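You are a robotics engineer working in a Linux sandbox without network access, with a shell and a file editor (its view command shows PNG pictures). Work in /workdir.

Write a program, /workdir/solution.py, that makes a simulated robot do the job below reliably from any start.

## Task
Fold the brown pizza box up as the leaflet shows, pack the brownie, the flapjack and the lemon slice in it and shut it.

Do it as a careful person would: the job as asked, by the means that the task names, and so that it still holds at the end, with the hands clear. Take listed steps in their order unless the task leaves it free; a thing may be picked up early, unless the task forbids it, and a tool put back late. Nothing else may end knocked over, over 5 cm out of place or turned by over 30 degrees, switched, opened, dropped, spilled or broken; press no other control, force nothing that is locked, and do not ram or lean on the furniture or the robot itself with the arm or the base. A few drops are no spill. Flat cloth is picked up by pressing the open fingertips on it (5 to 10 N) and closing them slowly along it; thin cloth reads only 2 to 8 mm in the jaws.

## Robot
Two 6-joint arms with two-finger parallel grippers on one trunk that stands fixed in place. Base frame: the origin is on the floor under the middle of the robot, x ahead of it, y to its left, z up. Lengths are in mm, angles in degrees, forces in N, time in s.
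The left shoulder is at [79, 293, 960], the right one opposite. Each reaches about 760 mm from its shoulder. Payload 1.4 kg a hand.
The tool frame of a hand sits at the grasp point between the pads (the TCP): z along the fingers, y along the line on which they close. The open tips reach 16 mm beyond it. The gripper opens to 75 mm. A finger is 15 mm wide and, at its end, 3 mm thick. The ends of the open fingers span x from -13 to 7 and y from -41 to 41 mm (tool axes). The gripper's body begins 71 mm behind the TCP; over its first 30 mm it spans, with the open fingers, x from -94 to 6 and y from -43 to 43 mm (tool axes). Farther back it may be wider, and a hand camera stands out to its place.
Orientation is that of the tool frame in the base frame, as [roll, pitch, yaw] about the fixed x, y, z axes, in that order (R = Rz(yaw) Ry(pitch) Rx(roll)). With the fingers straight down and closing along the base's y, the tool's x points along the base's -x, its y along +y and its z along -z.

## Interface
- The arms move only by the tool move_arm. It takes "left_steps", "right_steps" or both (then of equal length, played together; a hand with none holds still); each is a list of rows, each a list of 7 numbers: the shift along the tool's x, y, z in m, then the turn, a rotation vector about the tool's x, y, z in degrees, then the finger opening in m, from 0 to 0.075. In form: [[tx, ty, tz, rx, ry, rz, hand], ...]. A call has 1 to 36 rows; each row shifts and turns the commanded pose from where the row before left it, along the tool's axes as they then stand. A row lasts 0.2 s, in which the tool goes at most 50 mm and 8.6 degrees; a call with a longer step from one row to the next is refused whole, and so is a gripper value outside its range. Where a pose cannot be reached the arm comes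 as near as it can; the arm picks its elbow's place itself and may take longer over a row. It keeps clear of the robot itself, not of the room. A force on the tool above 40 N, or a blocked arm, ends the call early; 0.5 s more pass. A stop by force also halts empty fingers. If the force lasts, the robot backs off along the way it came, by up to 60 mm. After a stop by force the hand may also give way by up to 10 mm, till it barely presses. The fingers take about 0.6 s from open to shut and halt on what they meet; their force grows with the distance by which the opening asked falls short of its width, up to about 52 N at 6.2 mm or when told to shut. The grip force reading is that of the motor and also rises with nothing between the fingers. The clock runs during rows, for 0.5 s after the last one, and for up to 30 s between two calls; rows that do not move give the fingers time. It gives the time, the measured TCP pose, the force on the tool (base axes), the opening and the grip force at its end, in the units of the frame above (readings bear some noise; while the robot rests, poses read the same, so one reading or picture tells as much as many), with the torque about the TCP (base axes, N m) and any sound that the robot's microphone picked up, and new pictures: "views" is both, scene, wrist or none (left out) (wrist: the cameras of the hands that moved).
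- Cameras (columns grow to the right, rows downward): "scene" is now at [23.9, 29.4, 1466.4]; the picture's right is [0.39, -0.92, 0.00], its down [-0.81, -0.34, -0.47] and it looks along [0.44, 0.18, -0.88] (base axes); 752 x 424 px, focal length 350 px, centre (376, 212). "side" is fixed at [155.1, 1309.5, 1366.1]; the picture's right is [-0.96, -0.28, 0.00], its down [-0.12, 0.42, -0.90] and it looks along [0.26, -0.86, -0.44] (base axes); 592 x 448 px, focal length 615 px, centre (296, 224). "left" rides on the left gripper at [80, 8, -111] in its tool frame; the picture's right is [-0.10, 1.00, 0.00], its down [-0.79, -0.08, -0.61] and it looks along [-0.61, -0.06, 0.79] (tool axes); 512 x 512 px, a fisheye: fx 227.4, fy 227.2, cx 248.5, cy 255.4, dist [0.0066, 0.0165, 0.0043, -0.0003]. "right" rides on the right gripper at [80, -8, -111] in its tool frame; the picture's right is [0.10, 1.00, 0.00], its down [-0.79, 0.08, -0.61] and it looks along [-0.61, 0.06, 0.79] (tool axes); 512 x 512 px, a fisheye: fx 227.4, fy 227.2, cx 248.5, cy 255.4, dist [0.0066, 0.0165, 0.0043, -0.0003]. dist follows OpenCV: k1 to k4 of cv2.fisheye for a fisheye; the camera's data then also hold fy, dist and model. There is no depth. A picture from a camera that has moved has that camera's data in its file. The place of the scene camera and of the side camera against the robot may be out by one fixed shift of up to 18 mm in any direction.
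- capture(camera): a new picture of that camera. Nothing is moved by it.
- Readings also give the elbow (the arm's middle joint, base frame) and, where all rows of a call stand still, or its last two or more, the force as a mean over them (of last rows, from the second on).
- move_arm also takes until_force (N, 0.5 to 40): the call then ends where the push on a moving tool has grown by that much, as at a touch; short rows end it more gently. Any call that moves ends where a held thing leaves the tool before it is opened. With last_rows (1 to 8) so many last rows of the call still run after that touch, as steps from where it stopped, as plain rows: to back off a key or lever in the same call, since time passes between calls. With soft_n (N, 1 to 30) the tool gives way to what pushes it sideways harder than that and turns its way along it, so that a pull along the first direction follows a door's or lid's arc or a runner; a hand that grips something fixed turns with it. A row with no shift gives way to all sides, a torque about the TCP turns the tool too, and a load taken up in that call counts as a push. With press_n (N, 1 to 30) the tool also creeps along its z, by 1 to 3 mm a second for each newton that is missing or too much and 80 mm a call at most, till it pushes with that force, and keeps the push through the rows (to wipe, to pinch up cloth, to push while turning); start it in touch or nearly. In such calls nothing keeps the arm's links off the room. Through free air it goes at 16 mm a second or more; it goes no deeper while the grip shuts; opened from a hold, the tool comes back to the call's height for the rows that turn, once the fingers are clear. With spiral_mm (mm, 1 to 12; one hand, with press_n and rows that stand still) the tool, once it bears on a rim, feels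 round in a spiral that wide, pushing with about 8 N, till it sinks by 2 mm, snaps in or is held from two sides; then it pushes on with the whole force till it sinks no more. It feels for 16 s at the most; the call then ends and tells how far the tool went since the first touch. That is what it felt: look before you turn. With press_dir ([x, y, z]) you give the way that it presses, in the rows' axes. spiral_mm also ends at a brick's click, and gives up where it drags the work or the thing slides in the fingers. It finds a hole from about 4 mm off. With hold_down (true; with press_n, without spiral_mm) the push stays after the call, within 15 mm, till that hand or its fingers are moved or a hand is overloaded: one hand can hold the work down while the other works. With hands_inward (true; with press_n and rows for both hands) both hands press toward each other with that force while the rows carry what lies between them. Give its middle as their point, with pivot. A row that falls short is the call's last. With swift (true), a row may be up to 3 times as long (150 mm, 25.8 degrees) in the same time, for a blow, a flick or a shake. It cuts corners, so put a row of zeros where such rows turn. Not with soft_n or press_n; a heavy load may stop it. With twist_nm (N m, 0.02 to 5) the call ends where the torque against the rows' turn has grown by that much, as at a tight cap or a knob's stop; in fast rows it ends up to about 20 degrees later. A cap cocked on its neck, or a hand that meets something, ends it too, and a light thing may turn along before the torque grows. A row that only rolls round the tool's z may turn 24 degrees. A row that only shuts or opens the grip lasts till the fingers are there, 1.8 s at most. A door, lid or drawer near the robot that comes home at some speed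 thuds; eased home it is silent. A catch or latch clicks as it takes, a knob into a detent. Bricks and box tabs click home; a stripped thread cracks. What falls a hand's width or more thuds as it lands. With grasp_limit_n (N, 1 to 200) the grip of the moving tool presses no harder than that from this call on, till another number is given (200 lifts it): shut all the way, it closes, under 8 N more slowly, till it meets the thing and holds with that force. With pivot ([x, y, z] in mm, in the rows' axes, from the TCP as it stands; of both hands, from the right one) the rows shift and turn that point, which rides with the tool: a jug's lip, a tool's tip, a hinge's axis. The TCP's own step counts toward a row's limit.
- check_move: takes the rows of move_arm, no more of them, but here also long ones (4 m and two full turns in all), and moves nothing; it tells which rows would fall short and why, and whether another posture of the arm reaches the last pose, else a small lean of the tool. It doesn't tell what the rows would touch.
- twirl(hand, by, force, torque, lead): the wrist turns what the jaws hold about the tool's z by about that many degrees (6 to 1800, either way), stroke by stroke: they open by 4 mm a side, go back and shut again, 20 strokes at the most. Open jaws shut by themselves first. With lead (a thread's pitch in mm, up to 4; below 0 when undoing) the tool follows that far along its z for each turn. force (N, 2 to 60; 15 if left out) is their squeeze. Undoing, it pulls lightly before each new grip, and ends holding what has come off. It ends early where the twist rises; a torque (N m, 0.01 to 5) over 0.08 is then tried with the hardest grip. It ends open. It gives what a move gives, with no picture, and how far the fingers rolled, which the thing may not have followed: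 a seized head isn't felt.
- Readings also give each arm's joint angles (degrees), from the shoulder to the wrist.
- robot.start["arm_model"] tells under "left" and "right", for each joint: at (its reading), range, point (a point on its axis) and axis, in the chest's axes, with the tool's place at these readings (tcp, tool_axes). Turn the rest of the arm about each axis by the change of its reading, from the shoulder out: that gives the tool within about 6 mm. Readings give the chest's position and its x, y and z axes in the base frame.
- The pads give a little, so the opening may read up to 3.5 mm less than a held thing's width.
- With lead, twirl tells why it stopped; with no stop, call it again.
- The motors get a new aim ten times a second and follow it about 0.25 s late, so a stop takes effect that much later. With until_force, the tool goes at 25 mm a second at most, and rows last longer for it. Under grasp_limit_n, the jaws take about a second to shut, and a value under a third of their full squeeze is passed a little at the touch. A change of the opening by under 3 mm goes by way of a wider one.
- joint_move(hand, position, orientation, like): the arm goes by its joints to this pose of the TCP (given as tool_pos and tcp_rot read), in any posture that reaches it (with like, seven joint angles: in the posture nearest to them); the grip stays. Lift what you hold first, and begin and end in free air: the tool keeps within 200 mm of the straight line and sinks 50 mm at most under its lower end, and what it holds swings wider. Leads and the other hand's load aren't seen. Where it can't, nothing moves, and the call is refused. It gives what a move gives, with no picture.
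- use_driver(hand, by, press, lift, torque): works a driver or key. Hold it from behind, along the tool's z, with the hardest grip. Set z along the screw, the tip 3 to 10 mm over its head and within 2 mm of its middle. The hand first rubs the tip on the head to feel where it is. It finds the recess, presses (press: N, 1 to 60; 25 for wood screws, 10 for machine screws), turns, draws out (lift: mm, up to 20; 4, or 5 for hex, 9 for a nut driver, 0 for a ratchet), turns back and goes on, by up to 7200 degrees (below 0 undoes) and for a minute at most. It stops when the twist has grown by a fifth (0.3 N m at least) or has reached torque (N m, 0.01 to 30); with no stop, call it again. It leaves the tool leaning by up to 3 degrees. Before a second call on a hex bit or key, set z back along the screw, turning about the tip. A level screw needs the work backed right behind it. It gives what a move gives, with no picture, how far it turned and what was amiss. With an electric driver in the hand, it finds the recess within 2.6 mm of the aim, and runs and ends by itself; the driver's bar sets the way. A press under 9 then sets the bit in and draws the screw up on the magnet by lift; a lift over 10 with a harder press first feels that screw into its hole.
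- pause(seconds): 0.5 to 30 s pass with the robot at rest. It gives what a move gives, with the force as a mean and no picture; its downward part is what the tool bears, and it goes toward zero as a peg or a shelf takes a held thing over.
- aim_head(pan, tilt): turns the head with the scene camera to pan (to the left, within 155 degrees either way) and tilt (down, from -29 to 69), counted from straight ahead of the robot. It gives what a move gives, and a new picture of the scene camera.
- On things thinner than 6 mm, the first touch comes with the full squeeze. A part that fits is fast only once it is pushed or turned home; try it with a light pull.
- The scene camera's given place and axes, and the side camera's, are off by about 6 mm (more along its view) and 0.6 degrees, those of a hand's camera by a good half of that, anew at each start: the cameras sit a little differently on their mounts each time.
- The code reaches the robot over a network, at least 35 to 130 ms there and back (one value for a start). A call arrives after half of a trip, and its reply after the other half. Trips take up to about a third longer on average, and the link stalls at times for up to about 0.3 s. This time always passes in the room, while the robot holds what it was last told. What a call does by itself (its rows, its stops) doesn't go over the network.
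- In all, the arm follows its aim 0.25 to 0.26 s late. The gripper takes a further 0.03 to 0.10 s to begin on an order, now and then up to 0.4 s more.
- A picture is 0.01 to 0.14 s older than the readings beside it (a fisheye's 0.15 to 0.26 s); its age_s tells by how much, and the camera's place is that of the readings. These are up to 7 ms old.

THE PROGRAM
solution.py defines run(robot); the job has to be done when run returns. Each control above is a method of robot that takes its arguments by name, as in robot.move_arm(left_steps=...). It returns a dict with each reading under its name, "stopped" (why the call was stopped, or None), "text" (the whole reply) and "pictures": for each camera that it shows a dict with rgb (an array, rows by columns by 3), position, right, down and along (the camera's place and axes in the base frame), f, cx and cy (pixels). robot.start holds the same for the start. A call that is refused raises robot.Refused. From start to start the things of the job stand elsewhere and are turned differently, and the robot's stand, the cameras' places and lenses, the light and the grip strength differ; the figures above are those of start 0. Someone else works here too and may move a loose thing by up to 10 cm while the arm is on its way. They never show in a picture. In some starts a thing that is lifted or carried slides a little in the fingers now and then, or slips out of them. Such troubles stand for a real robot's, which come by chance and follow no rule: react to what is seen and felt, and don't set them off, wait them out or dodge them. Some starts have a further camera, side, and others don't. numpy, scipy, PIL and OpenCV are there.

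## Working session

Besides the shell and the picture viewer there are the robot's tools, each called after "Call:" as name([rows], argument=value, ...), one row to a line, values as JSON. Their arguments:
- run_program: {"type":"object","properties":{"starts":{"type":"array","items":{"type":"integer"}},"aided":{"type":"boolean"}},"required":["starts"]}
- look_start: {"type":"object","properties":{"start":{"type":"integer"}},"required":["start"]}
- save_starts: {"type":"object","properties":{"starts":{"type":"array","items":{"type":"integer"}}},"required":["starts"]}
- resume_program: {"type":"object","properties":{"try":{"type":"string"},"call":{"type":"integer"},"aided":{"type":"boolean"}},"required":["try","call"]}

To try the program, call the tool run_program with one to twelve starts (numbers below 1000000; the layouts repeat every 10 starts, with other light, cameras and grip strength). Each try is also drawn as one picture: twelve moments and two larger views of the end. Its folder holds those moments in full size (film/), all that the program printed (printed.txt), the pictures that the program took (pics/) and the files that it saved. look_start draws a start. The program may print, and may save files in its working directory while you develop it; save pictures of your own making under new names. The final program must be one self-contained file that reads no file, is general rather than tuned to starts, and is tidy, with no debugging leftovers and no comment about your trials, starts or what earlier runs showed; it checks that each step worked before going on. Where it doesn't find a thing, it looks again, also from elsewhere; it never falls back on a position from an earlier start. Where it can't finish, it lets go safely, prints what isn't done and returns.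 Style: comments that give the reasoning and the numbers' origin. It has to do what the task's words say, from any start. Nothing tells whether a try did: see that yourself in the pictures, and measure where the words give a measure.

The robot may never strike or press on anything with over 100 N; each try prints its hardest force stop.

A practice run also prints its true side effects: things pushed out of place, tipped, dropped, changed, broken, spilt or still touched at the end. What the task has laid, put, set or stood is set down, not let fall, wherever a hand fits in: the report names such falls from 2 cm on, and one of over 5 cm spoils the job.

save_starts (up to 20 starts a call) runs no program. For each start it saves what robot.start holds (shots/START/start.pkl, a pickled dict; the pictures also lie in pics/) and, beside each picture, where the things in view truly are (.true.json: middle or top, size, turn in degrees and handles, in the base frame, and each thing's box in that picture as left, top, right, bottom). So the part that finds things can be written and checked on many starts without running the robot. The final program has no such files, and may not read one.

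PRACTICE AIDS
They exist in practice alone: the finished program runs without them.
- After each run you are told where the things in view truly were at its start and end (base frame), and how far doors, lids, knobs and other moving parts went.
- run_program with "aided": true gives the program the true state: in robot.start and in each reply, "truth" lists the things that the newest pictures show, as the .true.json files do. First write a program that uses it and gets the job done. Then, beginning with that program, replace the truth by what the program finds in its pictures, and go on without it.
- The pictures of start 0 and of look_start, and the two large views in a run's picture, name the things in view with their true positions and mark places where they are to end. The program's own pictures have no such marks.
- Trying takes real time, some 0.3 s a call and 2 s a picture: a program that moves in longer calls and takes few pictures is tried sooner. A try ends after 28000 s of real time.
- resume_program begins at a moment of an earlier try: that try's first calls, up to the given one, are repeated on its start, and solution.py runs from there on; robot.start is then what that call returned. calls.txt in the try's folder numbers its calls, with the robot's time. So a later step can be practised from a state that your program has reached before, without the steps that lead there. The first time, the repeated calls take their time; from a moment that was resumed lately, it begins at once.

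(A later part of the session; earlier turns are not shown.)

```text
truly, at the end (base frame, mm): brown pizza box middle [391.0, 90.0, 741.0], turned 8.0 degrees; brownie middle [375.0, 106.0, 753.0], turned -173.0 degrees; brown pizza box inside top [391.0, 91.0, 743.0], turned 8.0 degrees; flapjack middle [385.0, 50.0, 753.0], turned -171.0 degrees; lemon slice middle [370.0, 152.0, 753.0], turned 5.0 degrees; brown pizza box left back ear middle [316.0, 173.0, 768.0], turned to 89.6 degrees (shut 90.0, open 0.0); brown pizza box back wall middle [378.0, 185.0, 768.0], turned to 89.6 degrees (shut 90.0, open 0.0); brown pizza box right back ear middle [440.0, 191.0, 768.0], turned to 89.6 degrees (shut 90.0, open 0.0); brown pizza box lid middle [390.0, 95.0, 791.0], turned to 92.4 degrees (shut 90.0, open 0.0); brown pizza box left lid wing middle [304.0, 80.0, 770.0], turned to 88.9 degrees (shut 90.0, open 0.0); brown pizza box left side middle [300.0, 77.0, 768.0], turned to 89.5 degrees (shut 90.0, open 0.0); brown pizza box right lid wing middle [477.0, 104.0, 770.0], turned to 89.1 degrees (shut 90.0, open 0.0); brown pizza box right side middle [482.0, 102.0, 768.0], turned to 89.5 degrees (shut 90.0, open 0.0); brown pizza box wall top middle [404.0, -3.0, 795.0], turned to 81.2 degrees (shut 90.0, open 0.0); brown pizza box lid flap middle [403.0, 4.0, 766.0], turned to 87.8 degrees (shut 90.0, open 0.0); brown pizza box inner wall middle [403.0, 1.0, 769.0], turned to 98.0 degrees (shut 90.0, open 0.0)
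truly, parts that move: brown pizza box left side turns from 90 (shut) to 0 (open) degrees: 0 at the start, 0 to 142.9 on the way, 89.5 at the end; brown pizza box left front ear turns from 90 (shut) to 0 (open) degrees: -0 at the start, -18.7 to 149 on the way, 89.6 at the end; brown pizza box left back ear turns from 90 (shut) to 0 (open) degrees: 0 at the start, -18.6 to 146 on the way, 89.6 at the end; brown pizza box front wall turns from 90 (shut) to 0 (open) degrees: -0 at the start, -0.1 to 90.4 on the way, 89.5 at the end; brown pizza box wall top turns from 90 (shut) to 0 (open) degrees: -0 at the start, -0.3 to 98 on the way, 81.2 at the end; brown pizza box inner wall turns from 90 (shut) to 0 (open) degrees: -0 at the start, -1.4 to 106.1 on the way, 98 at the end; brown pizza box back wall turns from 90 (shut) to 0 (open) degrees: -0 at the start, -2.5 to 90.5 on the way, 89.6 at the end; brown pizza box left lid wing turns from 90 (shut) to 0 (open) degrees: 0 at the start, -0.8 to 150 on the way, 88.9 at the end
locking the front wall: the finger slipped off the inner wall
packing the lemon slice: a move was cut short: stopped in row 8 (right hand): the held thing left the tool; the commanded pose is now the measured one
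The box is folded, packed and shut.

start 8018: the program ran to its end; ended at 1062 s after 473 calls; force stops 0; side effects: none; picture: runs/083_start8018/film.png
truly, at the start (base frame, mm): brown pizza box middle [457.0, 251.0, 741.0], turned -16.0 degrees; brownie middle [398.0, -256.0, 750.0], turned -160.0 degrees; brown pizza box inside top [457.0, 253.0, 743.0], turned -16.0 degrees; flapjack middle [479.0, -40.0, 750.0], turned 124.0 degrees; lemon slice middle [634.0, -75.0, 750.0], turned -105.0 degrees; brown pizza box left side middle [344.0, 285.0, 741.0], turned to 0.0 degrees (shut 90.0, open 0.0); brown pizza box left front ear middle [309.0, 167.0, 741.0], turned to -0.0 degrees (shut 90.0, open 0.0); brown pizza box front wall middle [422.0, 133.0, 741.0], turned to -0.0 degrees (shut 90.0, open 0.0); brown pizza box wall top middle [414.0, 105.0, 741.0], turned to -0.0 degrees (shut 90.0, open 0.0); brown pizza box left back ear middle [379.0, 402.0, 741.0], turned to 0.0 degrees (shut 90.0, open 0.0); brown pizza box inner wall middle [405.0, 76.0, 741.0], turned to -0.0 degrees (shut 90.0, open 0.0); brown pizza box back wall middle [492.0, 370.0, 741.0], turned to -0.0 degrees (shut 90.0, open 0.0); brown pizza box right side middle [570.0, 218.0, 741.0], turned to 0.0 degrees (shut 90.0, open 0.0); brown pizza box right front ear middle [535.0, 100.0, 741.0], turned to -0.0 degrees (shut 90.0, open 0.0); brown pizza box right back ear middle [605.0, 335.0, 741.0], turned to 0.0 degrees (shut 90.0, open 0.0); brown pizza box left lid wing middle [423.0, 517.0, 741.0], turned to 0.0 degrees (shut 90.0, open 0.0)
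truly, at the end (base frame, mm): brown pizza box middle [413.0, 81.0, 741.0], turned 5.0 degrees; brownie middle [400.0, 144.0, 753.0], turned -178.0 degrees; brown pizza box inside top [413.0, 82.0, 743.0], turned 5.0 degrees; flapjack middle [408.0, 102.0, 753.0], turned 179.0 degrees; lemon slice middle [404.0, 39.0, 753.0], turned -174.0 degrees; brown pizza box left back ear middle [343.0, 168.0, 768.0], turned to 89.6 degrees (shut 90.0, open 0.0); brown pizza box back wall middle [404.0, 177.0, 768.0], turned to 89.6 degrees (shut 90.0, open 0.0); brown pizza box right back ear middle [467.0, 179.0, 768.0], turned to 89.6 degrees (shut 90.0, open 0.0); brown pizza box lid middle [413.0, 86.0, 791.0], turned to 92.4 degrees (shut 90.0, open 0.0); brown pizza box left lid wing middle [326.0, 75.0, 770.0], turned to 89.2 degrees (shut 90.0, open 0.0); brown pizza box left side middle [322.0, 72.0, 768.0], turned to 89.5 degrees (shut 90.0, open 0.0); brown pizza box right lid wing middle [500.0, 91.0, 770.0], turned to 89.0 degrees (shut 90.0, open 0.0); brown pizza box right side middle [505.0, 89.0, 768.0], turned to 89.5 degrees (shut 90.0, open 0.0); brown pizza box wall top middle [422.0, -13.0, 795.0], turned to 80.5 degrees (shut 90.0, open 0.0); brown pizza box left front ear middle [360.0, -18.0, 768.0], turned to 89.6 degrees (shut 90.0, open 0.0); brown pizza box lid flap middle [422.0, -5.0, 766.0], turned to 87.7 degrees (shut 90.0, open 0.0)
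truly, parts that move: brown pizza box left side turns from 90 (shut) to 0 (open) degrees: 0 at the start, 0 to 145.8 on the way, 89.5 at the end; brown pizza box left front ear turns from 90 (shut) to 0 (open) degrees: -0 at the start, -26.6 to 148.2 on the way, 89.6 at the end; brown pizza box front wall turns from 90 (shut) to 0 (open) degrees: -0 at the start, -0.1 to 90.5 on the way, 89.5 at the end; brown pizza box wall top turns from 90 (shut) to 0 (open) degrees: -0 at the start, -0.1 to 97.3 on the way, 80.5 at the end; brown pizza box left back ear turns from 90 (shut) to 0 (open) degrees: 0 at the start, -26.5 to 152.6 on the way, 89.6 at the end; brown pizza box inner wall turns from 90 (shut) to 0 (open) degrees: -0 at the start, -0 to 110.4 on the way, 98.6 at the end; brown pizza box back wall turns from 90 (shut) to 0 (open) degrees: -0 at the start, -0.9 to 90.5 on the way, 89.6 at the end; brown pizza box right side turns from 90 (shut) to 0 (open) degrees: 0 at the start, 0 to 143 on the way, 89.5 at the end
The box is folded, packed and shut.

start 9119: the program ran to its end; ended at 1109 s after 486 calls; force stops 0; side effects: none; picture: runs/083_start9119/film.png
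truly, at the start (base frame, mm): brown pizza box middle [522.0, 115.0, 741.0], turned 9.0 degrees; brownie middle [409.0, -139.0, 750.0], turned -82.0 degrees; brown pizza box inside top [521.0, 117.0, 743.0], turned 9.0 degrees; flapjack middle [564.0, -153.0, 750.0], turned -129.0 degrees; lemon slice middle [704.0, -135.0, 750.0], turned -87.0 degrees; brown pizza box left back ear middle [386.0, 217.0, 741.0], turned to 0.0 degrees (shut 90.0, open 0.0); brown pizza box left side middle [405.0, 96.0, 741.0], turned to 0.0 degrees (shut 90.0, open 0.0); brown pizza box left front ear middle [425.0, -25.0, 741.0], turned to -0.0 degrees (shut 90.0, open 0.0); brown pizza box left lid wing middle [376.0, 339.0, 741.0], turned to 0.0 degrees (shut 90.0, open 0.0); brown pizza box back wall middle [502.0, 237.0, 741.0], turned to -0.0 degrees (shut 90.0, open 0.0); brown pizza box inner wall middle [551.0, -65.0, 741.0], turned to -0.0 degrees (shut 90.0, open 0.0); brown pizza box lid middle [483.0, 353.0, 741.0], turned to 0.0 degrees (shut 90.0, open 0.0); brown pizza box wall top middle [546.0, -36.0, 741.0], turned to -0.0 degrees (shut 90.0, open 0.0); brown pizza box front wall middle [542.0, -7.0, 741.0], turned to -0.0 degrees (shut 90.0, open 0.0); brown pizza box right back ear middle [618.0, 255.0, 741.0], turned to 0.0 degrees (shut 90.0, open 0.0); brown pizza box right side middle [638.0, 134.0, 741.0], turned to 0.0 degrees (shut 90.0, open 0.0)
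truly, at the end (base frame, mm): brown pizza box middle [431.0, 83.0, 741.0], turned 5.0 degrees; brownie middle [423.0, 143.0, 753.0], turned 178.0 degrees; brown pizza box inside top [431.0, 84.0, 743.0], turned 5.0 degrees; flapjack middle [421.0, 102.0, 753.0], turned 179.0 degrees; lemon slice middle [421.0, 42.0, 753.0], turned -175.0 degrees; brown pizza box left back ear middle [361.0, 171.0, 768.0], turned to 89.6 degrees (shut 90.0, open 0.0); brown pizza box back wall middle [423.0, 179.0, 768.0], turned to 89.7 degrees (shut 90.0, open 0.0); brown pizza box right back ear middle [485.0, 181.0, 768.0], turned to 89.6 degrees (shut 90.0, open 0.0); brown pizza box lid middle [430.0, 88.0, 791.0], turned to 92.4 degrees (shut 90.0, open 0.0); brown pizza box left lid wing middle [344.0, 78.0, 770.0], turned to 89.3 degrees (shut 90.0, open 0.0); brown pizza box left side middle [339.0, 75.0, 768.0], turned to 89.5 degrees (shut 90.0, open 0.0); brown pizza box right lid wing middle [517.0, 92.0, 770.0], turned to 89.6 degrees (shut 90.0, open 0.0); brown pizza box right side middle [522.0, 90.0, 768.0], turned to 89.5 degrees (shut 90.0, open 0.0); brown pizza box wall top middle [438.0, -11.0, 795.0], turned to 79.1 degrees (shut 90.0, open 0.0); brown pizza box left front ear middle [376.0, -15.0, 768.0], turned to 89.6 degrees (shut 90.0, open 0.0); brown pizza box lid flap middle [438.0, -3.0, 766.0], turned to 87.8 degrees (shut 90.0, open 0.0)
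truly, parts that move: brown pizza box left back ear turns from 90 (shut) to 0 (open) degrees: 0 at the start, -16.8 to 153.2 on the way, 89.6 at the end; brown pizza box left side turns from 90 (shut) to 0 (open) degrees: 0 at the start, 0 to 142.3 on the way, 89.5 at the end; brown pizza box left front ear turns from 90 (shut) to 0 (open) degrees: -0 at the start, -16.9 to 144.5 on the way, 89.6 at the end; brown pizza box left lid wing turns from 90 (shut) to 0 (open) degrees: 0 at the start, -0.3 to 151.1 on the way, 89.3 at the end; brown pizza box back wall turns from 90 (shut) to 0 (open) degrees: -0 at the start, -1.3 to 90.5 on the way, 89.7 at the end; brown pizza box inner wall turns from 90 (shut) to 0 (open) degrees: -0 at the start, -0 to 111.8 on the way, 100 at the end; brown pizza box lid turns from 90 (shut) to 0 (open) degrees: 0 at the start, -1.3 to 92.4 on the way, 92.4 at the end; brown pizza box wall top turns from 90 (shut) to 0 (open) degrees: -0 at the start, -0.5 to 98.3 on the way, 79.1 at the end
The box is folded, packed and shut.

start 10220: the program ran to its end; ended at 1044 s after 475 calls; force stops 0; side effects: none; picture: runs/083_start10220/film.png
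truly, at the start (base frame, mm): brown pizza box middle [458.0, 228.0, 741.0], turned -4.0 degrees; brownie middle [405.0, -169.0, 750.0], turned -7.0 degrees; brown pizza box inside top [458.0, 230.0, 743.0], turned -4.0 degrees; flapjack middle [408.0, -67.0, 750.0], turned -80.0 degrees; lemon slice middle [685.0, -142.0, 750.0], turned 64.0 degrees; brown pizza box left side middle [340.0, 236.0, 741.0], turned to 0.0 degrees (shut 90.0, open 0.0); brown pizza box left front ear middle [332.0, 114.0, 741.0], turned to -0.0 degrees (shut 90.0, open 0.0); brown pizza box front wall middle [450.0, 105.0, 741.0], turned to -0.0 degrees (shut 90.0, open 0.0); brown pizza box left back ear middle [348.0, 358.0, 741.0], turned to 0.0 degrees (shut 90.0, open 0.0); brown pizza box wall top middle [448.0, 75.0, 741.0], turned to -0.0 degrees (shut 90.0, open 0.0); brown pizza box back wall middle [466.0, 351.0, 741.0], turned to -0.0 degrees (shut 90.0, open 0.0); brown pizza box inner wall middle [446.0, 46.0, 741.0], turned to -0.0 degrees (shut 90.0, open 0.0); brown pizza box right side middle [576.0, 220.0, 741.0], turned to 0.0 degrees (shut 90.0, open 0.0); brown pizza box right front ear middle [567.0, 98.0, 741.0], turned to -0.0 degrees (shut 90.0, open 0.0); brown pizza box right back ear middle [584.0, 342.0, 741.0], turned to 0.0 degrees (shut 90.0, open 0.0); brown pizza box left lid wing middle [367.0, 480.0, 741.0], turned to 0.0 degrees (shut 90.0, open 0.0)
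truly, at the end (base frame, mm): brown pizza box middle [416.0, 86.0, 741.0], turned 6.0 degrees; brownie middle [402.0, 147.0, 753.0], turned 3.0 degrees; brown pizza box inside top [416.0, 88.0, 743.0], turned 6.0 degrees; flapjack middle [404.0, 107.0, 753.0], turned -177.0 degrees; lemon slice middle [402.0, 48.0, 753.0], turned 6.0 degrees; brown pizza box left back ear middle [345.0, 173.0, 768.0], turned to 89.6 degrees (shut 90.0, open 0.0); brown pizza box back wall middle [407.0, 183.0, 768.0], turned to 89.5 degrees (shut 90.0, open 0.0); brown pizza box right back ear middle [469.0, 185.0, 768.0], turned to 89.6 degrees (shut 90.0, open 0.0); brown pizza box lid middle [415.0, 92.0, 791.0], turned to 92.6 degrees (shut 90.0, open 0.0); brown pizza box left lid wing middle [329.0, 81.0, 770.0], turned to 89.2 degrees (shut 90.0, open 0.0); brown pizza box left side middle [325.0, 78.0, 768.0], turned to 89.5 degrees (shut 90.0, open 0.0); brown pizza box right lid wing middle [503.0, 98.0, 770.0], turned to 89.3 degrees (shut 90.0, open 0.0); brown pizza box right side middle [507.0, 95.0, 768.0], turned to 89.5 degrees (shut 90.0, open 0.0); brown pizza box wall top middle [425.0, -7.0, 795.0], turned to 80.3 degrees (shut 90.0, open 0.0); brown pizza box left front ear middle [363.0, -13.0, 768.0], turned to 89.6 degrees (shut 90.0, open 0.0); brown pizza box lid flap middle [424.0, 1.0, 766.0], turned to 87.6 degrees (shut 90.0, open 0.0)
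truly, parts that move: brown pizza box left side turns from 90 (shut) to 0 (open) degrees: 0 at the start, 0 to 145.3 on the way, 89.5 at the end; brown pizza box left front ear turns from 90 (shut) to 0 (open) degrees: -0 at the start, -25.2 to 146.5 on the way, 89.6 at the end; brown pizza box front wall turns from 90 (shut) to 0 (open) degrees: -0 at the start, -0.1 to 90.6 on the way, 89.5 at the end; brown pizza box left back ear turns from 90 (shut) to 0 (open) degrees: 0 at the start, -25.2 to 152.9 on the way, 89.6 at the end; brown pizza box wall top turns from 90 (shut) to 0 (open) degrees: -0 at the start, -0.2 to 98.1 on the way, 80.3 at the end; brown pizza box back wall turns from 90 (shut) to 0 (open) degrees: -0 at the start, -1.7 to 90.5 on the way, 89.5 at the end; brown pizza box inner wall turns from 90 (shut) to 0 (open) degrees: -0 at the start, -0 to 111.3 on the way, 98.8 at the end; brown pizza box right side turns from 90 (shut) to 0 (open) degrees: 0 at the start, 0 to 142.6 on the way, 89.5 at the end
The box is folded, packed and shut.

start 11321: the program ran to its end; ended at 1034 s after 468 calls; force stops 0; side effects: none; picture: runs/083_start11321/film.png
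truly, at the start (base frame, mm): brown pizza box middle [496.0, 136.0, 741.0], turned 2.0 degrees; brownie middle [418.0, -224.0, 750.0], turned 92.0 degrees; brown pizza box inside top [496.0, 137.0, 743.0], turned 2.0 degrees; flapjack middle [545.0, -190.0, 750.0], turned 36.0 degrees; lemon slice middle [711.0, -198.0, 750.0], turned 18.0 degrees; brown pizza box left side middle [378.0, 132.0, 741.0], turned to 0.0 degrees (shut 90.0, open 0.0); brown pizza box left front ear middle [381.0, 10.0, 741.0], turned to -0.0 degrees (shut 90.0, open 0.0); brown pizza box left back ear middle [374.0, 255.0, 741.0], turned to 0.0 degrees (shut 90.0, open 0.0); brown pizza box front wall middle [499.0, 13.0, 741.0], turned to -0.0 degrees (shut 90.0, open 0.0); brown pizza box wall top middle [500.0, -17.0, 741.0], turned to -0.0 degrees (shut 90.0, open 0.0); brown pizza box inner wall middle [501.0, -47.0, 741.0], turned to -0.0 degrees (shut 90.0, open 0.0); brown pizza box back wall middle [492.0, 259.0, 741.0], turned to -0.0 degrees (shut 90.0, open 0.0); brown pizza box left lid wing middle [381.0, 377.0, 741.0], turned to 0.0 degrees (shut 90.0, open 0.0); brown pizza box right side middle [614.0, 139.0, 741.0], turned to 0.0 degrees (shut 90.0, open 0.0); brown pizza box right front ear middle [617.0, 17.0, 741.0], turned to -0.0 degrees (shut 90.0, open 0.0); brown pizza box lid middle [489.0, 377.0, 741.0], turned to 0.0 degrees (shut 90.0, open 0.0)
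truly, at the end (base frame, mm): brown pizza box middle [444.0, 85.0, 741.0], turned 5.0 degrees; brownie middle [436.0, 146.0, 753.0], turned 1.0 degrees; brown pizza box inside top [444.0, 87.0, 743.0], turned 5.0 degrees; flapjack middle [434.0, 106.0, 753.0], turned 1.0 degrees; lemon slice middle [432.0, 45.0, 753.0], turned 5.0 degrees; brown pizza box left back ear middle [374.0, 172.0, 768.0], turned to 91.1 degrees (shut 90.0, open 0.0); brown pizza box back wall middle [436.0, 182.0, 768.0], turned to 89.4 degrees (shut 90.0, open 0.0); brown pizza box right back ear middle [498.0, 183.0, 768.0], turned to 89.6 degrees (shut 90.0, open 0.0); brown pizza box lid middle [444.0, 91.0, 791.0], turned to 92.7 degrees (shut 90.0, open 0.0); brown pizza box left lid wing middle [357.0, 80.0, 770.0], turned to 89.7 degrees (shut 90.0, open 0.0); brown pizza box left side middle [353.0, 77.0, 768.0], turned to 89.6 degrees (shut 90.0, open 0.0); brown pizza box right lid wing middle [531.0, 95.0, 770.0], turned to 89.3 degrees (shut 90.0, open 0.0); brown pizza box right side middle [536.0, 93.0, 768.0], turned to 89.5 degrees (shut 90.0, open 0.0); brown pizza box wall top middle [452.0, -8.0, 795.0], turned to 79.6 degrees (shut 90.0, open 0.0); brown pizza box left front ear middle [390.0, -13.0, 768.0], turned to 89.6 degrees (shut 90.0, open 0.0); brown pizza box lid flap middle [452.0, -1.0, 766.0], turned to 87.5 degrees (shut 90.0, open 0.0)
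truly, parts that move: brown pizza box left side turns from 90 (shut) to 0 (open) degrees: 0 at the start, 0 to 142.7 on the way, 89.6 at the end; brown pizza box left front ear turns from 90 (shut) to 0 (open) degrees: -0 at the start, -17.9 to 149.2 on the way, 89.6 at the end; brown pizza box left back ear turns from 90 (shut) to 0 (open) degrees: 0 at the start, -17.8 to 158.4 on the way, 91.1 at the end; brown pizza box front wall turns from 90 (shut) to 0 (open) degrees: -0 at the start, -0.1 to 90.7 on the way, 89.6 at the end; brown pizza box wall top turns from 90 (shut) to 0 (open) degrees: -0 at the start, -0.4 to 98.3 on the way, 79.6 at the end; brown pizza box inner wall turns from 90 (shut) to 0 (open) degrees: -0 at the start, -0 to 111.2 on the way, 99.5 at the end; brown pizza box back wall turns from 90 (shut) to 0 (open) degrees: -0 at the start, -2.5 to 90.5 on the way, 89.4 at the end; brown pizza box left lid wing turns from 90 (shut) to 0 (open) degrees: 0 at the start, 0 to 151.8 on the way, 89.7 at the end
The box is folded, packed and shut.

start 12425: the program ran to its end; ended at 1082 s after 494 calls; force stops 0; side effects: none; picture: runs/083_start12425/film.png
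truly, at the start (base frame, mm): brown pizza box middle [479.0, 292.0, 741.0], turned 21.0 degrees; brownie middle [408.0, -150.0, 750.0], turned -4.0 degrees; brown pizza box inside top [479.0, 294.0, 743.0], turned 21.0 degrees; flapjack middle [396.0, -24.0, 750.0], turned -55.0 degrees; lemon slice middle [528.0, -44.0, 750.0], turned 160.0 degrees; brown pizza box left side middle [369.0, 250.0, 741.0], turned to 0.0 degrees (shut 90.0, open 0.0); brown pizza box left back ear middle [325.0, 365.0, 741.0], turned to 0.0 degrees (shut 90.0, open 0.0); brown pizza box left front ear middle [413.0, 136.0, 741.0], turned to -0.0 degrees (shut 90.0, open 0.0); brown pizza box back wall middle [435.0, 407.0, 741.0], turned to -0.0 degrees (shut 90.0, open 0.0); brown pizza box front wall middle [523.0, 177.0, 741.0], turned to -0.0 degrees (shut 90.0, open 0.0); brown pizza box wall top middle [534.0, 149.0, 741.0], turned to -0.0 degrees (shut 90.0, open 0.0); brown pizza box left lid wing middle [291.0, 482.0, 741.0], turned to 0.0 degrees (shut 90.0, open 0.0); brown pizza box inner wall middle [544.0, 122.0, 741.0], turned to -0.0 degrees (shut 90.0, open 0.0); brown pizza box lid middle [393.0, 518.0, 741.0], turned to 0.0 degrees (shut 90.0, open 0.0); brown pizza box right side middle [590.0, 334.0, 741.0], turned to 0.0 degrees (shut 90.0, open 0.0); brown pizza box right back ear middle [546.0, 449.0, 741.0], turned to 0.0 degrees (shut 90.0, open 0.0)
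truly, at the end (base frame, mm): brown pizza box middle [418.0, 85.0, 741.0], turned 4.0 degrees; brownie middle [403.0, 149.0, 753.0], turned 1.0 degrees; brown pizza box inside top [417.0, 87.0, 743.0], turned 4.0 degrees; flapjack middle [408.0, 107.0, 753.0], turned -178.0 degrees; lemon slice middle [405.0, 44.0, 753.0], turned -176.0 degrees; brown pizza box left back ear middle [348.0, 173.0, 768.0], turned to 89.5 degrees (shut 90.0, open 0.0); brown pizza box back wall middle [410.0, 182.0, 768.0], turned to 88.9 degrees (shut 90.0, open 0.0); brown pizza box right back ear middle [473.0, 183.0, 768.0], turned to 89.5 degrees (shut 90.0, open 0.0); brown pizza box lid middle [417.0, 91.0, 791.0], turned to 93.1 degrees (shut 90.0, open 0.0); brown pizza box left lid wing middle [330.0, 82.0, 770.0], turned to 88.7 degrees (shut 90.0, open 0.0); brown pizza box left side middle [326.0, 78.0, 768.0], turned to 89.5 degrees (shut 90.0, open 0.0); brown pizza box right lid wing middle [504.0, 95.0, 770.0], turned to 88.9 degrees (shut 90.0, open 0.0); brown pizza box right side middle [509.0, 92.0, 768.0], turned to 89.5 degrees (shut 90.0, open 0.0); brown pizza box wall top middle [425.0, -8.0, 795.0], turned to 81.1 degrees (shut 90.0, open 0.0); brown pizza box left front ear middle [362.0, -13.0, 768.0], turned to 89.6 degrees (shut 90.0, open 0.0); brown pizza box lid flap middle [424.0, 0.0, 766.0], turned to 86.9 degrees (shut 90.0, open 0.0)
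truly, parts that move: brown pizza box left side turns from 90 (shut) to 0 (open) degrees: 0 at the start, 0 to 143.8 on the way, 89.5 at the end; brown pizza box left back ear turns from 90 (shut) to 0 (open) degrees: 0 at the start, -20.9 to 143.5 on the way, 89.5 at the end; brown pizza box left front ear turns from 90 (shut) to 0 (open) degrees: -0 at the start, -20.9 to 140.5 on the way, 89.6 at the end; brown pizza box back wall turns from 90 (shut) to 0 (open) degrees: -0 at the start, -2.5 to 90.5 on the way, 88.9 at the end; brown pizza box front wall turns from 90 (shut) to 0 (open) degrees: -0 at the start, -0.2 to 90.4 on the way, 89.5 at the end; brown pizza box wall top turns from 90 (shut) to 0 (open) degrees: -0 at the start, -0.3 to 97.1 on the way, 81.1 at the end; brown pizza box left lid wing turns from 90 (shut) to 0 (open) degrees: 0 at the start, -0.8 to 150.9 on the way, 88.7 at the end; brown pizza box inner wall turns from 90 (shut) to 0 (open) degrees: -0 at the start, -0 to 108.9 on the way, 98.1 at the end
The box is folded, packed and shut.

start 13527: the program ran to its end; ended at 1175 s after 530 calls; force stops 0; side effects: none; picture: runs/083_start13527/film.png
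truly, at the start (base frame, mm): brown pizza box middle [444.0, 280.0, 741.0], turned 12.0 degrees; brownie middle [331.0, -145.0, 750.0], turned -84.0 degrees; brown pizza box inside top [444.0, 282.0, 743.0], turned 12.0 degrees; flapjack middle [580.0, -145.0, 750.0], turned -82.0 degrees; lemon slice middle [432.0, -47.0, 750.0], turned 159.0 degrees; brown pizza box left side middle [329.0, 255.0, 741.0], turned to 0.0 degrees (shut 90.0, open 0.0); brown pizza box left front ear middle [355.0, 136.0, 741.0], turned to -0.0 degrees (shut 90.0, open 0.0); brown pizza box left back ear middle [303.0, 375.0, 741.0], turned to 0.0 degrees (shut 90.0, open 0.0); brown pizza box front wall middle [470.0, 160.0, 741.0], turned to -0.0 degrees (shut 90.0, open 0.0); brown pizza box back wall middle [419.0, 401.0, 741.0], turned to -0.0 degrees (shut 90.0, open 0.0); brown pizza box wall top middle [476.0, 130.0, 741.0], turned to -0.0 degrees (shut 90.0, open 0.0); brown pizza box inner wall middle [483.0, 102.0, 741.0], turned to -0.0 degrees (shut 90.0, open 0.0); brown pizza box left lid wing middle [288.0, 497.0, 741.0], turned to 0.0 degrees (shut 90.0, open 0.0); brown pizza box right side middle [560.0, 305.0, 741.0], turned to 0.0 degrees (shut 90.0, open 0.0); brown pizza box right front ear middle [585.0, 185.0, 741.0], turned to -0.0 degrees (shut 90.0, open 0.0); brown pizza box lid middle [394.0, 516.0, 741.0], turned to 0.0 degrees (shut 90.0, open 0.0)
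truly, at the end (base frame, mm): brown pizza box middle [415.0, 82.0, 741.0], turned 5.0 degrees; brownie middle [400.0, 103.0, 753.0], turned -178.0 degrees; brown pizza box inside top [415.0, 83.0, 743.0], turned 5.0 degrees; flapjack middle [408.0, 42.0, 753.0], turned -175.0 degrees; lemon slice middle [394.0, 145.0, 753.0], turned -177.0 degrees; brown pizza box left back ear middle [346.0, 170.0, 768.0], turned to 89.5 degrees (shut 90.0, open 0.0); brown pizza box back wall middle [407.0, 179.0, 768.0], turned to 87.7 degrees (shut 90.0, open 0.0); brown pizza box right back ear middle [470.0, 180.0, 768.0], turned to 89.5 degrees (shut 90.0, open 0.0); brown pizza box lid middle [415.0, 89.0, 791.0], turned to 94.3 degrees (shut 90.0, open 0.0); brown pizza box left lid wing middle [328.0, 79.0, 770.0], turned to 89.6 degrees (shut 90.0, open 0.0); brown pizza box left side middle [324.0, 74.0, 768.0], turned to 89.6 degrees (shut 90.0, open 0.0); brown pizza box right lid wing middle [502.0, 93.0, 770.0], turned to 89.7 degrees (shut 90.0, open 0.0); brown pizza box right side middle [507.0, 89.0, 768.0], turned to 89.6 degrees (shut 90.0, open 0.0); brown pizza box wall top middle [423.0, -11.0, 795.0], turned to 80.2 degrees (shut 90.0, open 0.0); brown pizza box left front ear middle [361.0, -16.0, 768.0], turned to 89.6 degrees (shut 90.0, open 0.0); brown pizza box lid flap middle [422.0, -3.0, 766.0], turned to 85.5 degrees (shut 90.0, open 0.0)
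truly, parts that move: brown pizza box left side turns from 90 (shut) to 0 (open) degrees: 0 at the start, 0 to 143.2 on the way, 89.6 at the end; brown pizza box left front ear turns from 90 (shut) to 0 (open) degrees: -0 at the start, -19.4 to 142.9 on the way, 89.6 at the end; brown pizza box left back ear turns from 90 (shut) to 0 (open) degrees: 0 at the start, -19.3 to 150.7 on the way, 89.5 at the end; brown pizza box front wall turns from 90 (shut) to 0 (open) degrees: -0 at the start, -0.1 to 90.6 on the way, 89.6 at the end; brown pizza box back wall turns from 90 (shut) to 0 (open) degrees: -0 at the start, -2.5 to 90.5 on the way, 87.7 at the end; brown pizza box wall top turns from 90 (shut) to 0 (open) degrees: -0 at the start, -0.2 to 98.4 on the way, 80.2 at the end; brown pizza box inner wall turns from 90 (shut) to 0 (open) degrees: -0 at the start, -0 to 111 on the way, 98.9 at the end; brown pizza box left lid wing turns from 90 (shut) to 0 (open) degrees: 0 at the start, -1 to 152 on the way, 89.6 at the end
moving the lemon slice aside: the lemon slice has been moved
The box is folded, packed and shut.
```

```bash
cd /workdir; ls runs/083_start2412/pics | head -40; ls runs/083_start2412/pics | wc -l; grep -n "do not find the flat box" dev/*.py; cat dev/d_job0.py | sed -n 1,175p
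```

```text
000_left.json
000_left.png
000_right.json
000_right.png
000_scene.json
000_scene.png
000_side.json
000_side.png
002_scene.json
002_scene.png
004_scene.json
004_scene.png
006_left.json
006_left.png
009_left.json
009_left.png
011_left.json
011_left.png
015_right.json
015_right.png
018_right.json
018_right.png
020_right.json
020_right.png
023_scene.json
023_scene.png
025_left.json
025_left.png
028_left.json
028_left.png
030_left.json
030_left.png
034_right.json
034_right.png
037_right.json
037_right.png
039_right.json
039_right.png
042_scene.json
042_scene.png
146
dev/d_job0.py:130:            raise Failed('the hand cameras do not find the flat box')


# ---------------------------------------------------------------- looking about

def heading(deg):
    """The level direction so many degrees to the left of straight ahead."""
    return vec(cosd(deg), sind(deg), 0)


def outward(hand, p):
    """The level direction from a hand's shoulder to p."""
    return unit((np.asarray(p) - (60, 300 * SIDE[hand], 0)) * (1, 1, 0))


def hand_axes(hand, p, out=0.0, aside=0.0, roll=0.0):
    """Fingers down at p, leaning away from the shoulder by `out`, to the left by `aside`, and rolled."""
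    e = outward(hand, p)
    z = np.tan(np.radians(out)) * e + np.tan(np.radians(aside)) * np.cross(UP, e) - UP
    return frame(z, -e) @ turn(UP * roll)


# Postures for the survey, spread over those of the work: the tip's place from the blank's middle
# (ahead, toward the hand's own side, up), then the hand's lean, lean aside and roll.
POSTURES = ((-60, 60, 150, 5, 0, 0), (-20, -10, 100, 30, -20, 50), (-40, 100, 110, 10, 20, -50),
            (0, 0, 200, 5, 0, 0), (20, 40, 90, 35, 20, 0), (-80, 20, 90, -5, -15, -20), (-50, -30, 120, 25, 10, 60))


class Eyes(Body):
    """Adds the cameras, and what they have shown."""

    def __init__(self, robot):
        super().__init__(robot)
        self.box, self.cakes = None, {}
        self.pin = None                # the hand that holds the box down, its pose and its force
        self.scene = None              # the scene camera's pose, once it has been checked against the hands'
        self.edge = self.end = None    # the x of the table's near edge and the y of its right end
        self.sightings, self.places, self.tips = [], [], {h: [] for h in HANDS}

    def hand_view(self, hand):
        """A picture from a hand's camera, placed by what is known of the arm's faults."""
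        arm = self.arms[hand]
        view = View(self.call('capture', camera=hand)['pictures'][hand])
        _, _, p, R = links(hand, arm.q)
        view.mount = R.T @ (view.p - p), R.T @ view.R
        p, R = arm.mount(arm.q, arm.way, arm.fault)
        view.p, view.R, view.tool = p + R @ view.mount[0], R @ view.mount[1], (p, R)
        keep(self, view, hand)   #D
        return view

    def scene_view(self):
        """A picture from the head's camera, placed as the survey has found it."""
        view = View(self.call('capture', camera='scene')['pictures']['scene'])
        view.p, view.R = self.scene or (view.p, view.R)
        keep(self, view, 'scene')   #D
        return view

    def park_way(self, hand):
        """Beside the shoulder, out of the other arm's way and out of the scene camera's view of the work."""
        p = vec(270, 430 * SIDE[hand], 960)
        return Way(p, hand_axes(hand, p, 5), speed=45, free=True)

    def park(self, *hands):
        self.move(**{h: self.park_way(h) for h in hands})

    def look_way(self, hand, p, out=5.0, aside=0.0, roll=0.0):
        """Open fingers over p, so that the camera sees what lies there; nearer and more aslant if need be."""
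        for lean in np.arange(out, 60, 2):
            R = hand_axes(hand, p, lean, aside, roll)
            if self.arms[hand].solve(p, R)[1] > 14:
                break
            p = p - 8 * outward(hand, p)
        return Way(p, R, 75, speed=45, free=True)

    def find_blank(self):
        """The flat blank in the scene camera's picture. The head turns only if it is not there."""
        for turned in (None, (25, 55), (-10, 55), (8, 45)):
            if turned:
                self.call('aim_head', pan=turned[0], tilt=turned[1])
                self.scene = None
            view = self.scene_view()
            # The search covers all of the table that the arms reach: x from 260 to 700, y from -170 to 470.
            blank, score = search(Box(480, 150, 0), view, vec(220, 320), np.arange(-60, 61, 5))
            if score > 0.35:
                return refine(blank, [view], {'place': (20, 20, 10)}, (4, 2, 1.5)), view
        raise Failed('the flat box is nowhere to be seen')

    def sight(self, hand, way):
        """Looks at the blank from one posture and notes where that puts the camera and the fingers."""
        arm = self.arms[hand]
        self.move(**{hand: way}, rest=2)
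        view = self.hand_view(hand)
        tip = tip_offset(view, *view.tool, arm.opening)
        if tip is not None:
            self.tips[hand].append(tip)
        fits = []
        # The blank's straight edges lie so close together that a fit may settle on the wrong ones: two starts are tried.
        for blank in (self.box, search(self.box, view, vec(75, 75), np.arange(-12, 13, 3))[0]):
            seen = copy.copy(view)
            info = fit_camera(seen, blank, 20, 6, (22, 14, 8, 5, 3))
            hits, count = agreement(blank, [seen])
            if info is not None and hits > 0.62 * count:
                fits.append((hits / count, info, (blank.local(seen.p), blank.R.T @ seen.R)))
        LOG(hand, 'tip', tip, 'fit', [round(f[0], 2) for f in fits])   #D
        if fits:
            _, info, pose = max(fits, key=lambda fit: fit[0])
            # A picture's own scatter (half a pixel), and what the arm's model cannot follow.
            spread = np.linalg.inv(info) * 0.25 + np.diag(vec(0.4, 0.4, 0.4, 0.1, 0.1, 0.1) ** 2)
            self.sightings.append((hand, arm.q.copy(), arm.way.copy(), view.mount, len(self.places) - 1,
                                   pose, np.linalg.inv(np.linalg.cholesky(spread))))

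    def survey(self, postures):
        """Each hand looks at the flat blank, whose shape is known, from several postures. That gives the
        arms' faults, and then the scene camera's. It counts only if the blank lay still meanwhile."""
        self.park(*HANDS)
        self.box = self.find_blank()[0]
        for _ in range(3):
            self.places.append(self.box.place)
            old = len(self.sightings)
            for hand, s in SIDE.items():
                for x, y, z, out, aside, roll in postures:
                    self.sight(hand, self.look_way(hand, self.box.at(0, 0, z) + (x, s * y, 0), out, s * aside, s * roll))
                p, R = self.arms[hand].aim
                self.move(**{hand: [Way(p + 40 * UP, R), self.park_way(hand)]})
            self.box, view = self.find_blank()
            if self.box.distance(self.places[-1]) > 9:      # 4 pixels of the scene camera
                del self.sightings[old:]
            elif all(sum(s[0] == h for s in self.sightings) > 1 and self.tips[h] for h in HANDS):
                break
        else:
            raise Failed('the hand cameras do not find the flat box')
        self.places = calibrate(self.arms, self.places, self.sightings)
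        for hand, arm in self.arms.items():
            # The pads' rounded ends reach 2 mm beyond the corner that the camera sees.
            arm.fingers = np.median(self.tips[hand], 0) + 2 * UP
            arm.aim = arm.pose(arm.aim_q + PLAY * arm.way)
        self.box.place = self.places[-1]
        if fit_camera(view, self.box, 15, 0.8, (12, 6, 3, 2)) is not None:
            self.scene = view.p, view.R
        self.edge, self.end = table_edges(view)
        gauge(self)   #D

    def get_ready(self):
        """From this pose of the head the scene camera sees the whole of the table that is in reach."""
        self.park(*HANDS)
        self.call('aim_head', pan=8, tilt=58)
        self.scene = None
        self.survey(POSTURES[:3])

    def fit_box(self, views, unsure=()):
        """The box as the pictures show it, or None. `unsure` are creases that may stand at any angle."""
        best, most, angles = None, 0, self.box.angles
        # Till the roll holds them, standing sides may have been pushed outward, though not flat.
        least = {n: 51 for n in ('side+', 'side-') if angles[n] > 40 and angles['front'] < 80}
        unsure = {**least, **dict.fromkeys(unsure, 0)}
        rock = {'rock': 3.0} if angles['rock'] else {}
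        # Someone may have moved it by 10 cm, so it is looked for that far round.
        found = search(self.box, views[0], vec(130, 130), np.arange(-24, 25, 4))[0]
        sure = [k for k in range(len(PANELS)) if not any(k in family(name) for name in unsure)]
        for box in [found] if self.box.distance(found.place) < 8 else [self.box, found]:
            box = refine(box, views, {'place': (10, 10, 5), **rock}, (8, 4), sure)
            for name in unsure:
                box = scan(box, views, name, unsure[name])
            # The roll holds the sides; till then they may give, as the back and the lid do after it. Folded ears stay.
            loose = ('back', 'lid') if box.angles['front'] > 80 else [
                n for n in CREASES if abs(box.angles[n]) > 5 and not ('ear' in n and box.angles[n] > 75)]
            spread = {'place': (5, 5, 3), **rock, **dict.fromkeys(loose, 3.0), **dict.fromkeys(unsure, 5.0)}
            box = refine(box, views, spread, (4, 2, 1.5))
            hits, count = agreement(box, views)
            LOG('   fit', round(hits), count)   #D
            if hits > max(most, 0.4 * count, 40):
                best, most, box.sure = box, hits, hits / count
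        return best

    def look(self, *unsure, hand='left', y=25.0, also=()):
        """Looks down on the box, from elsewhere if that does not show it, and takes over what is seen."""
```

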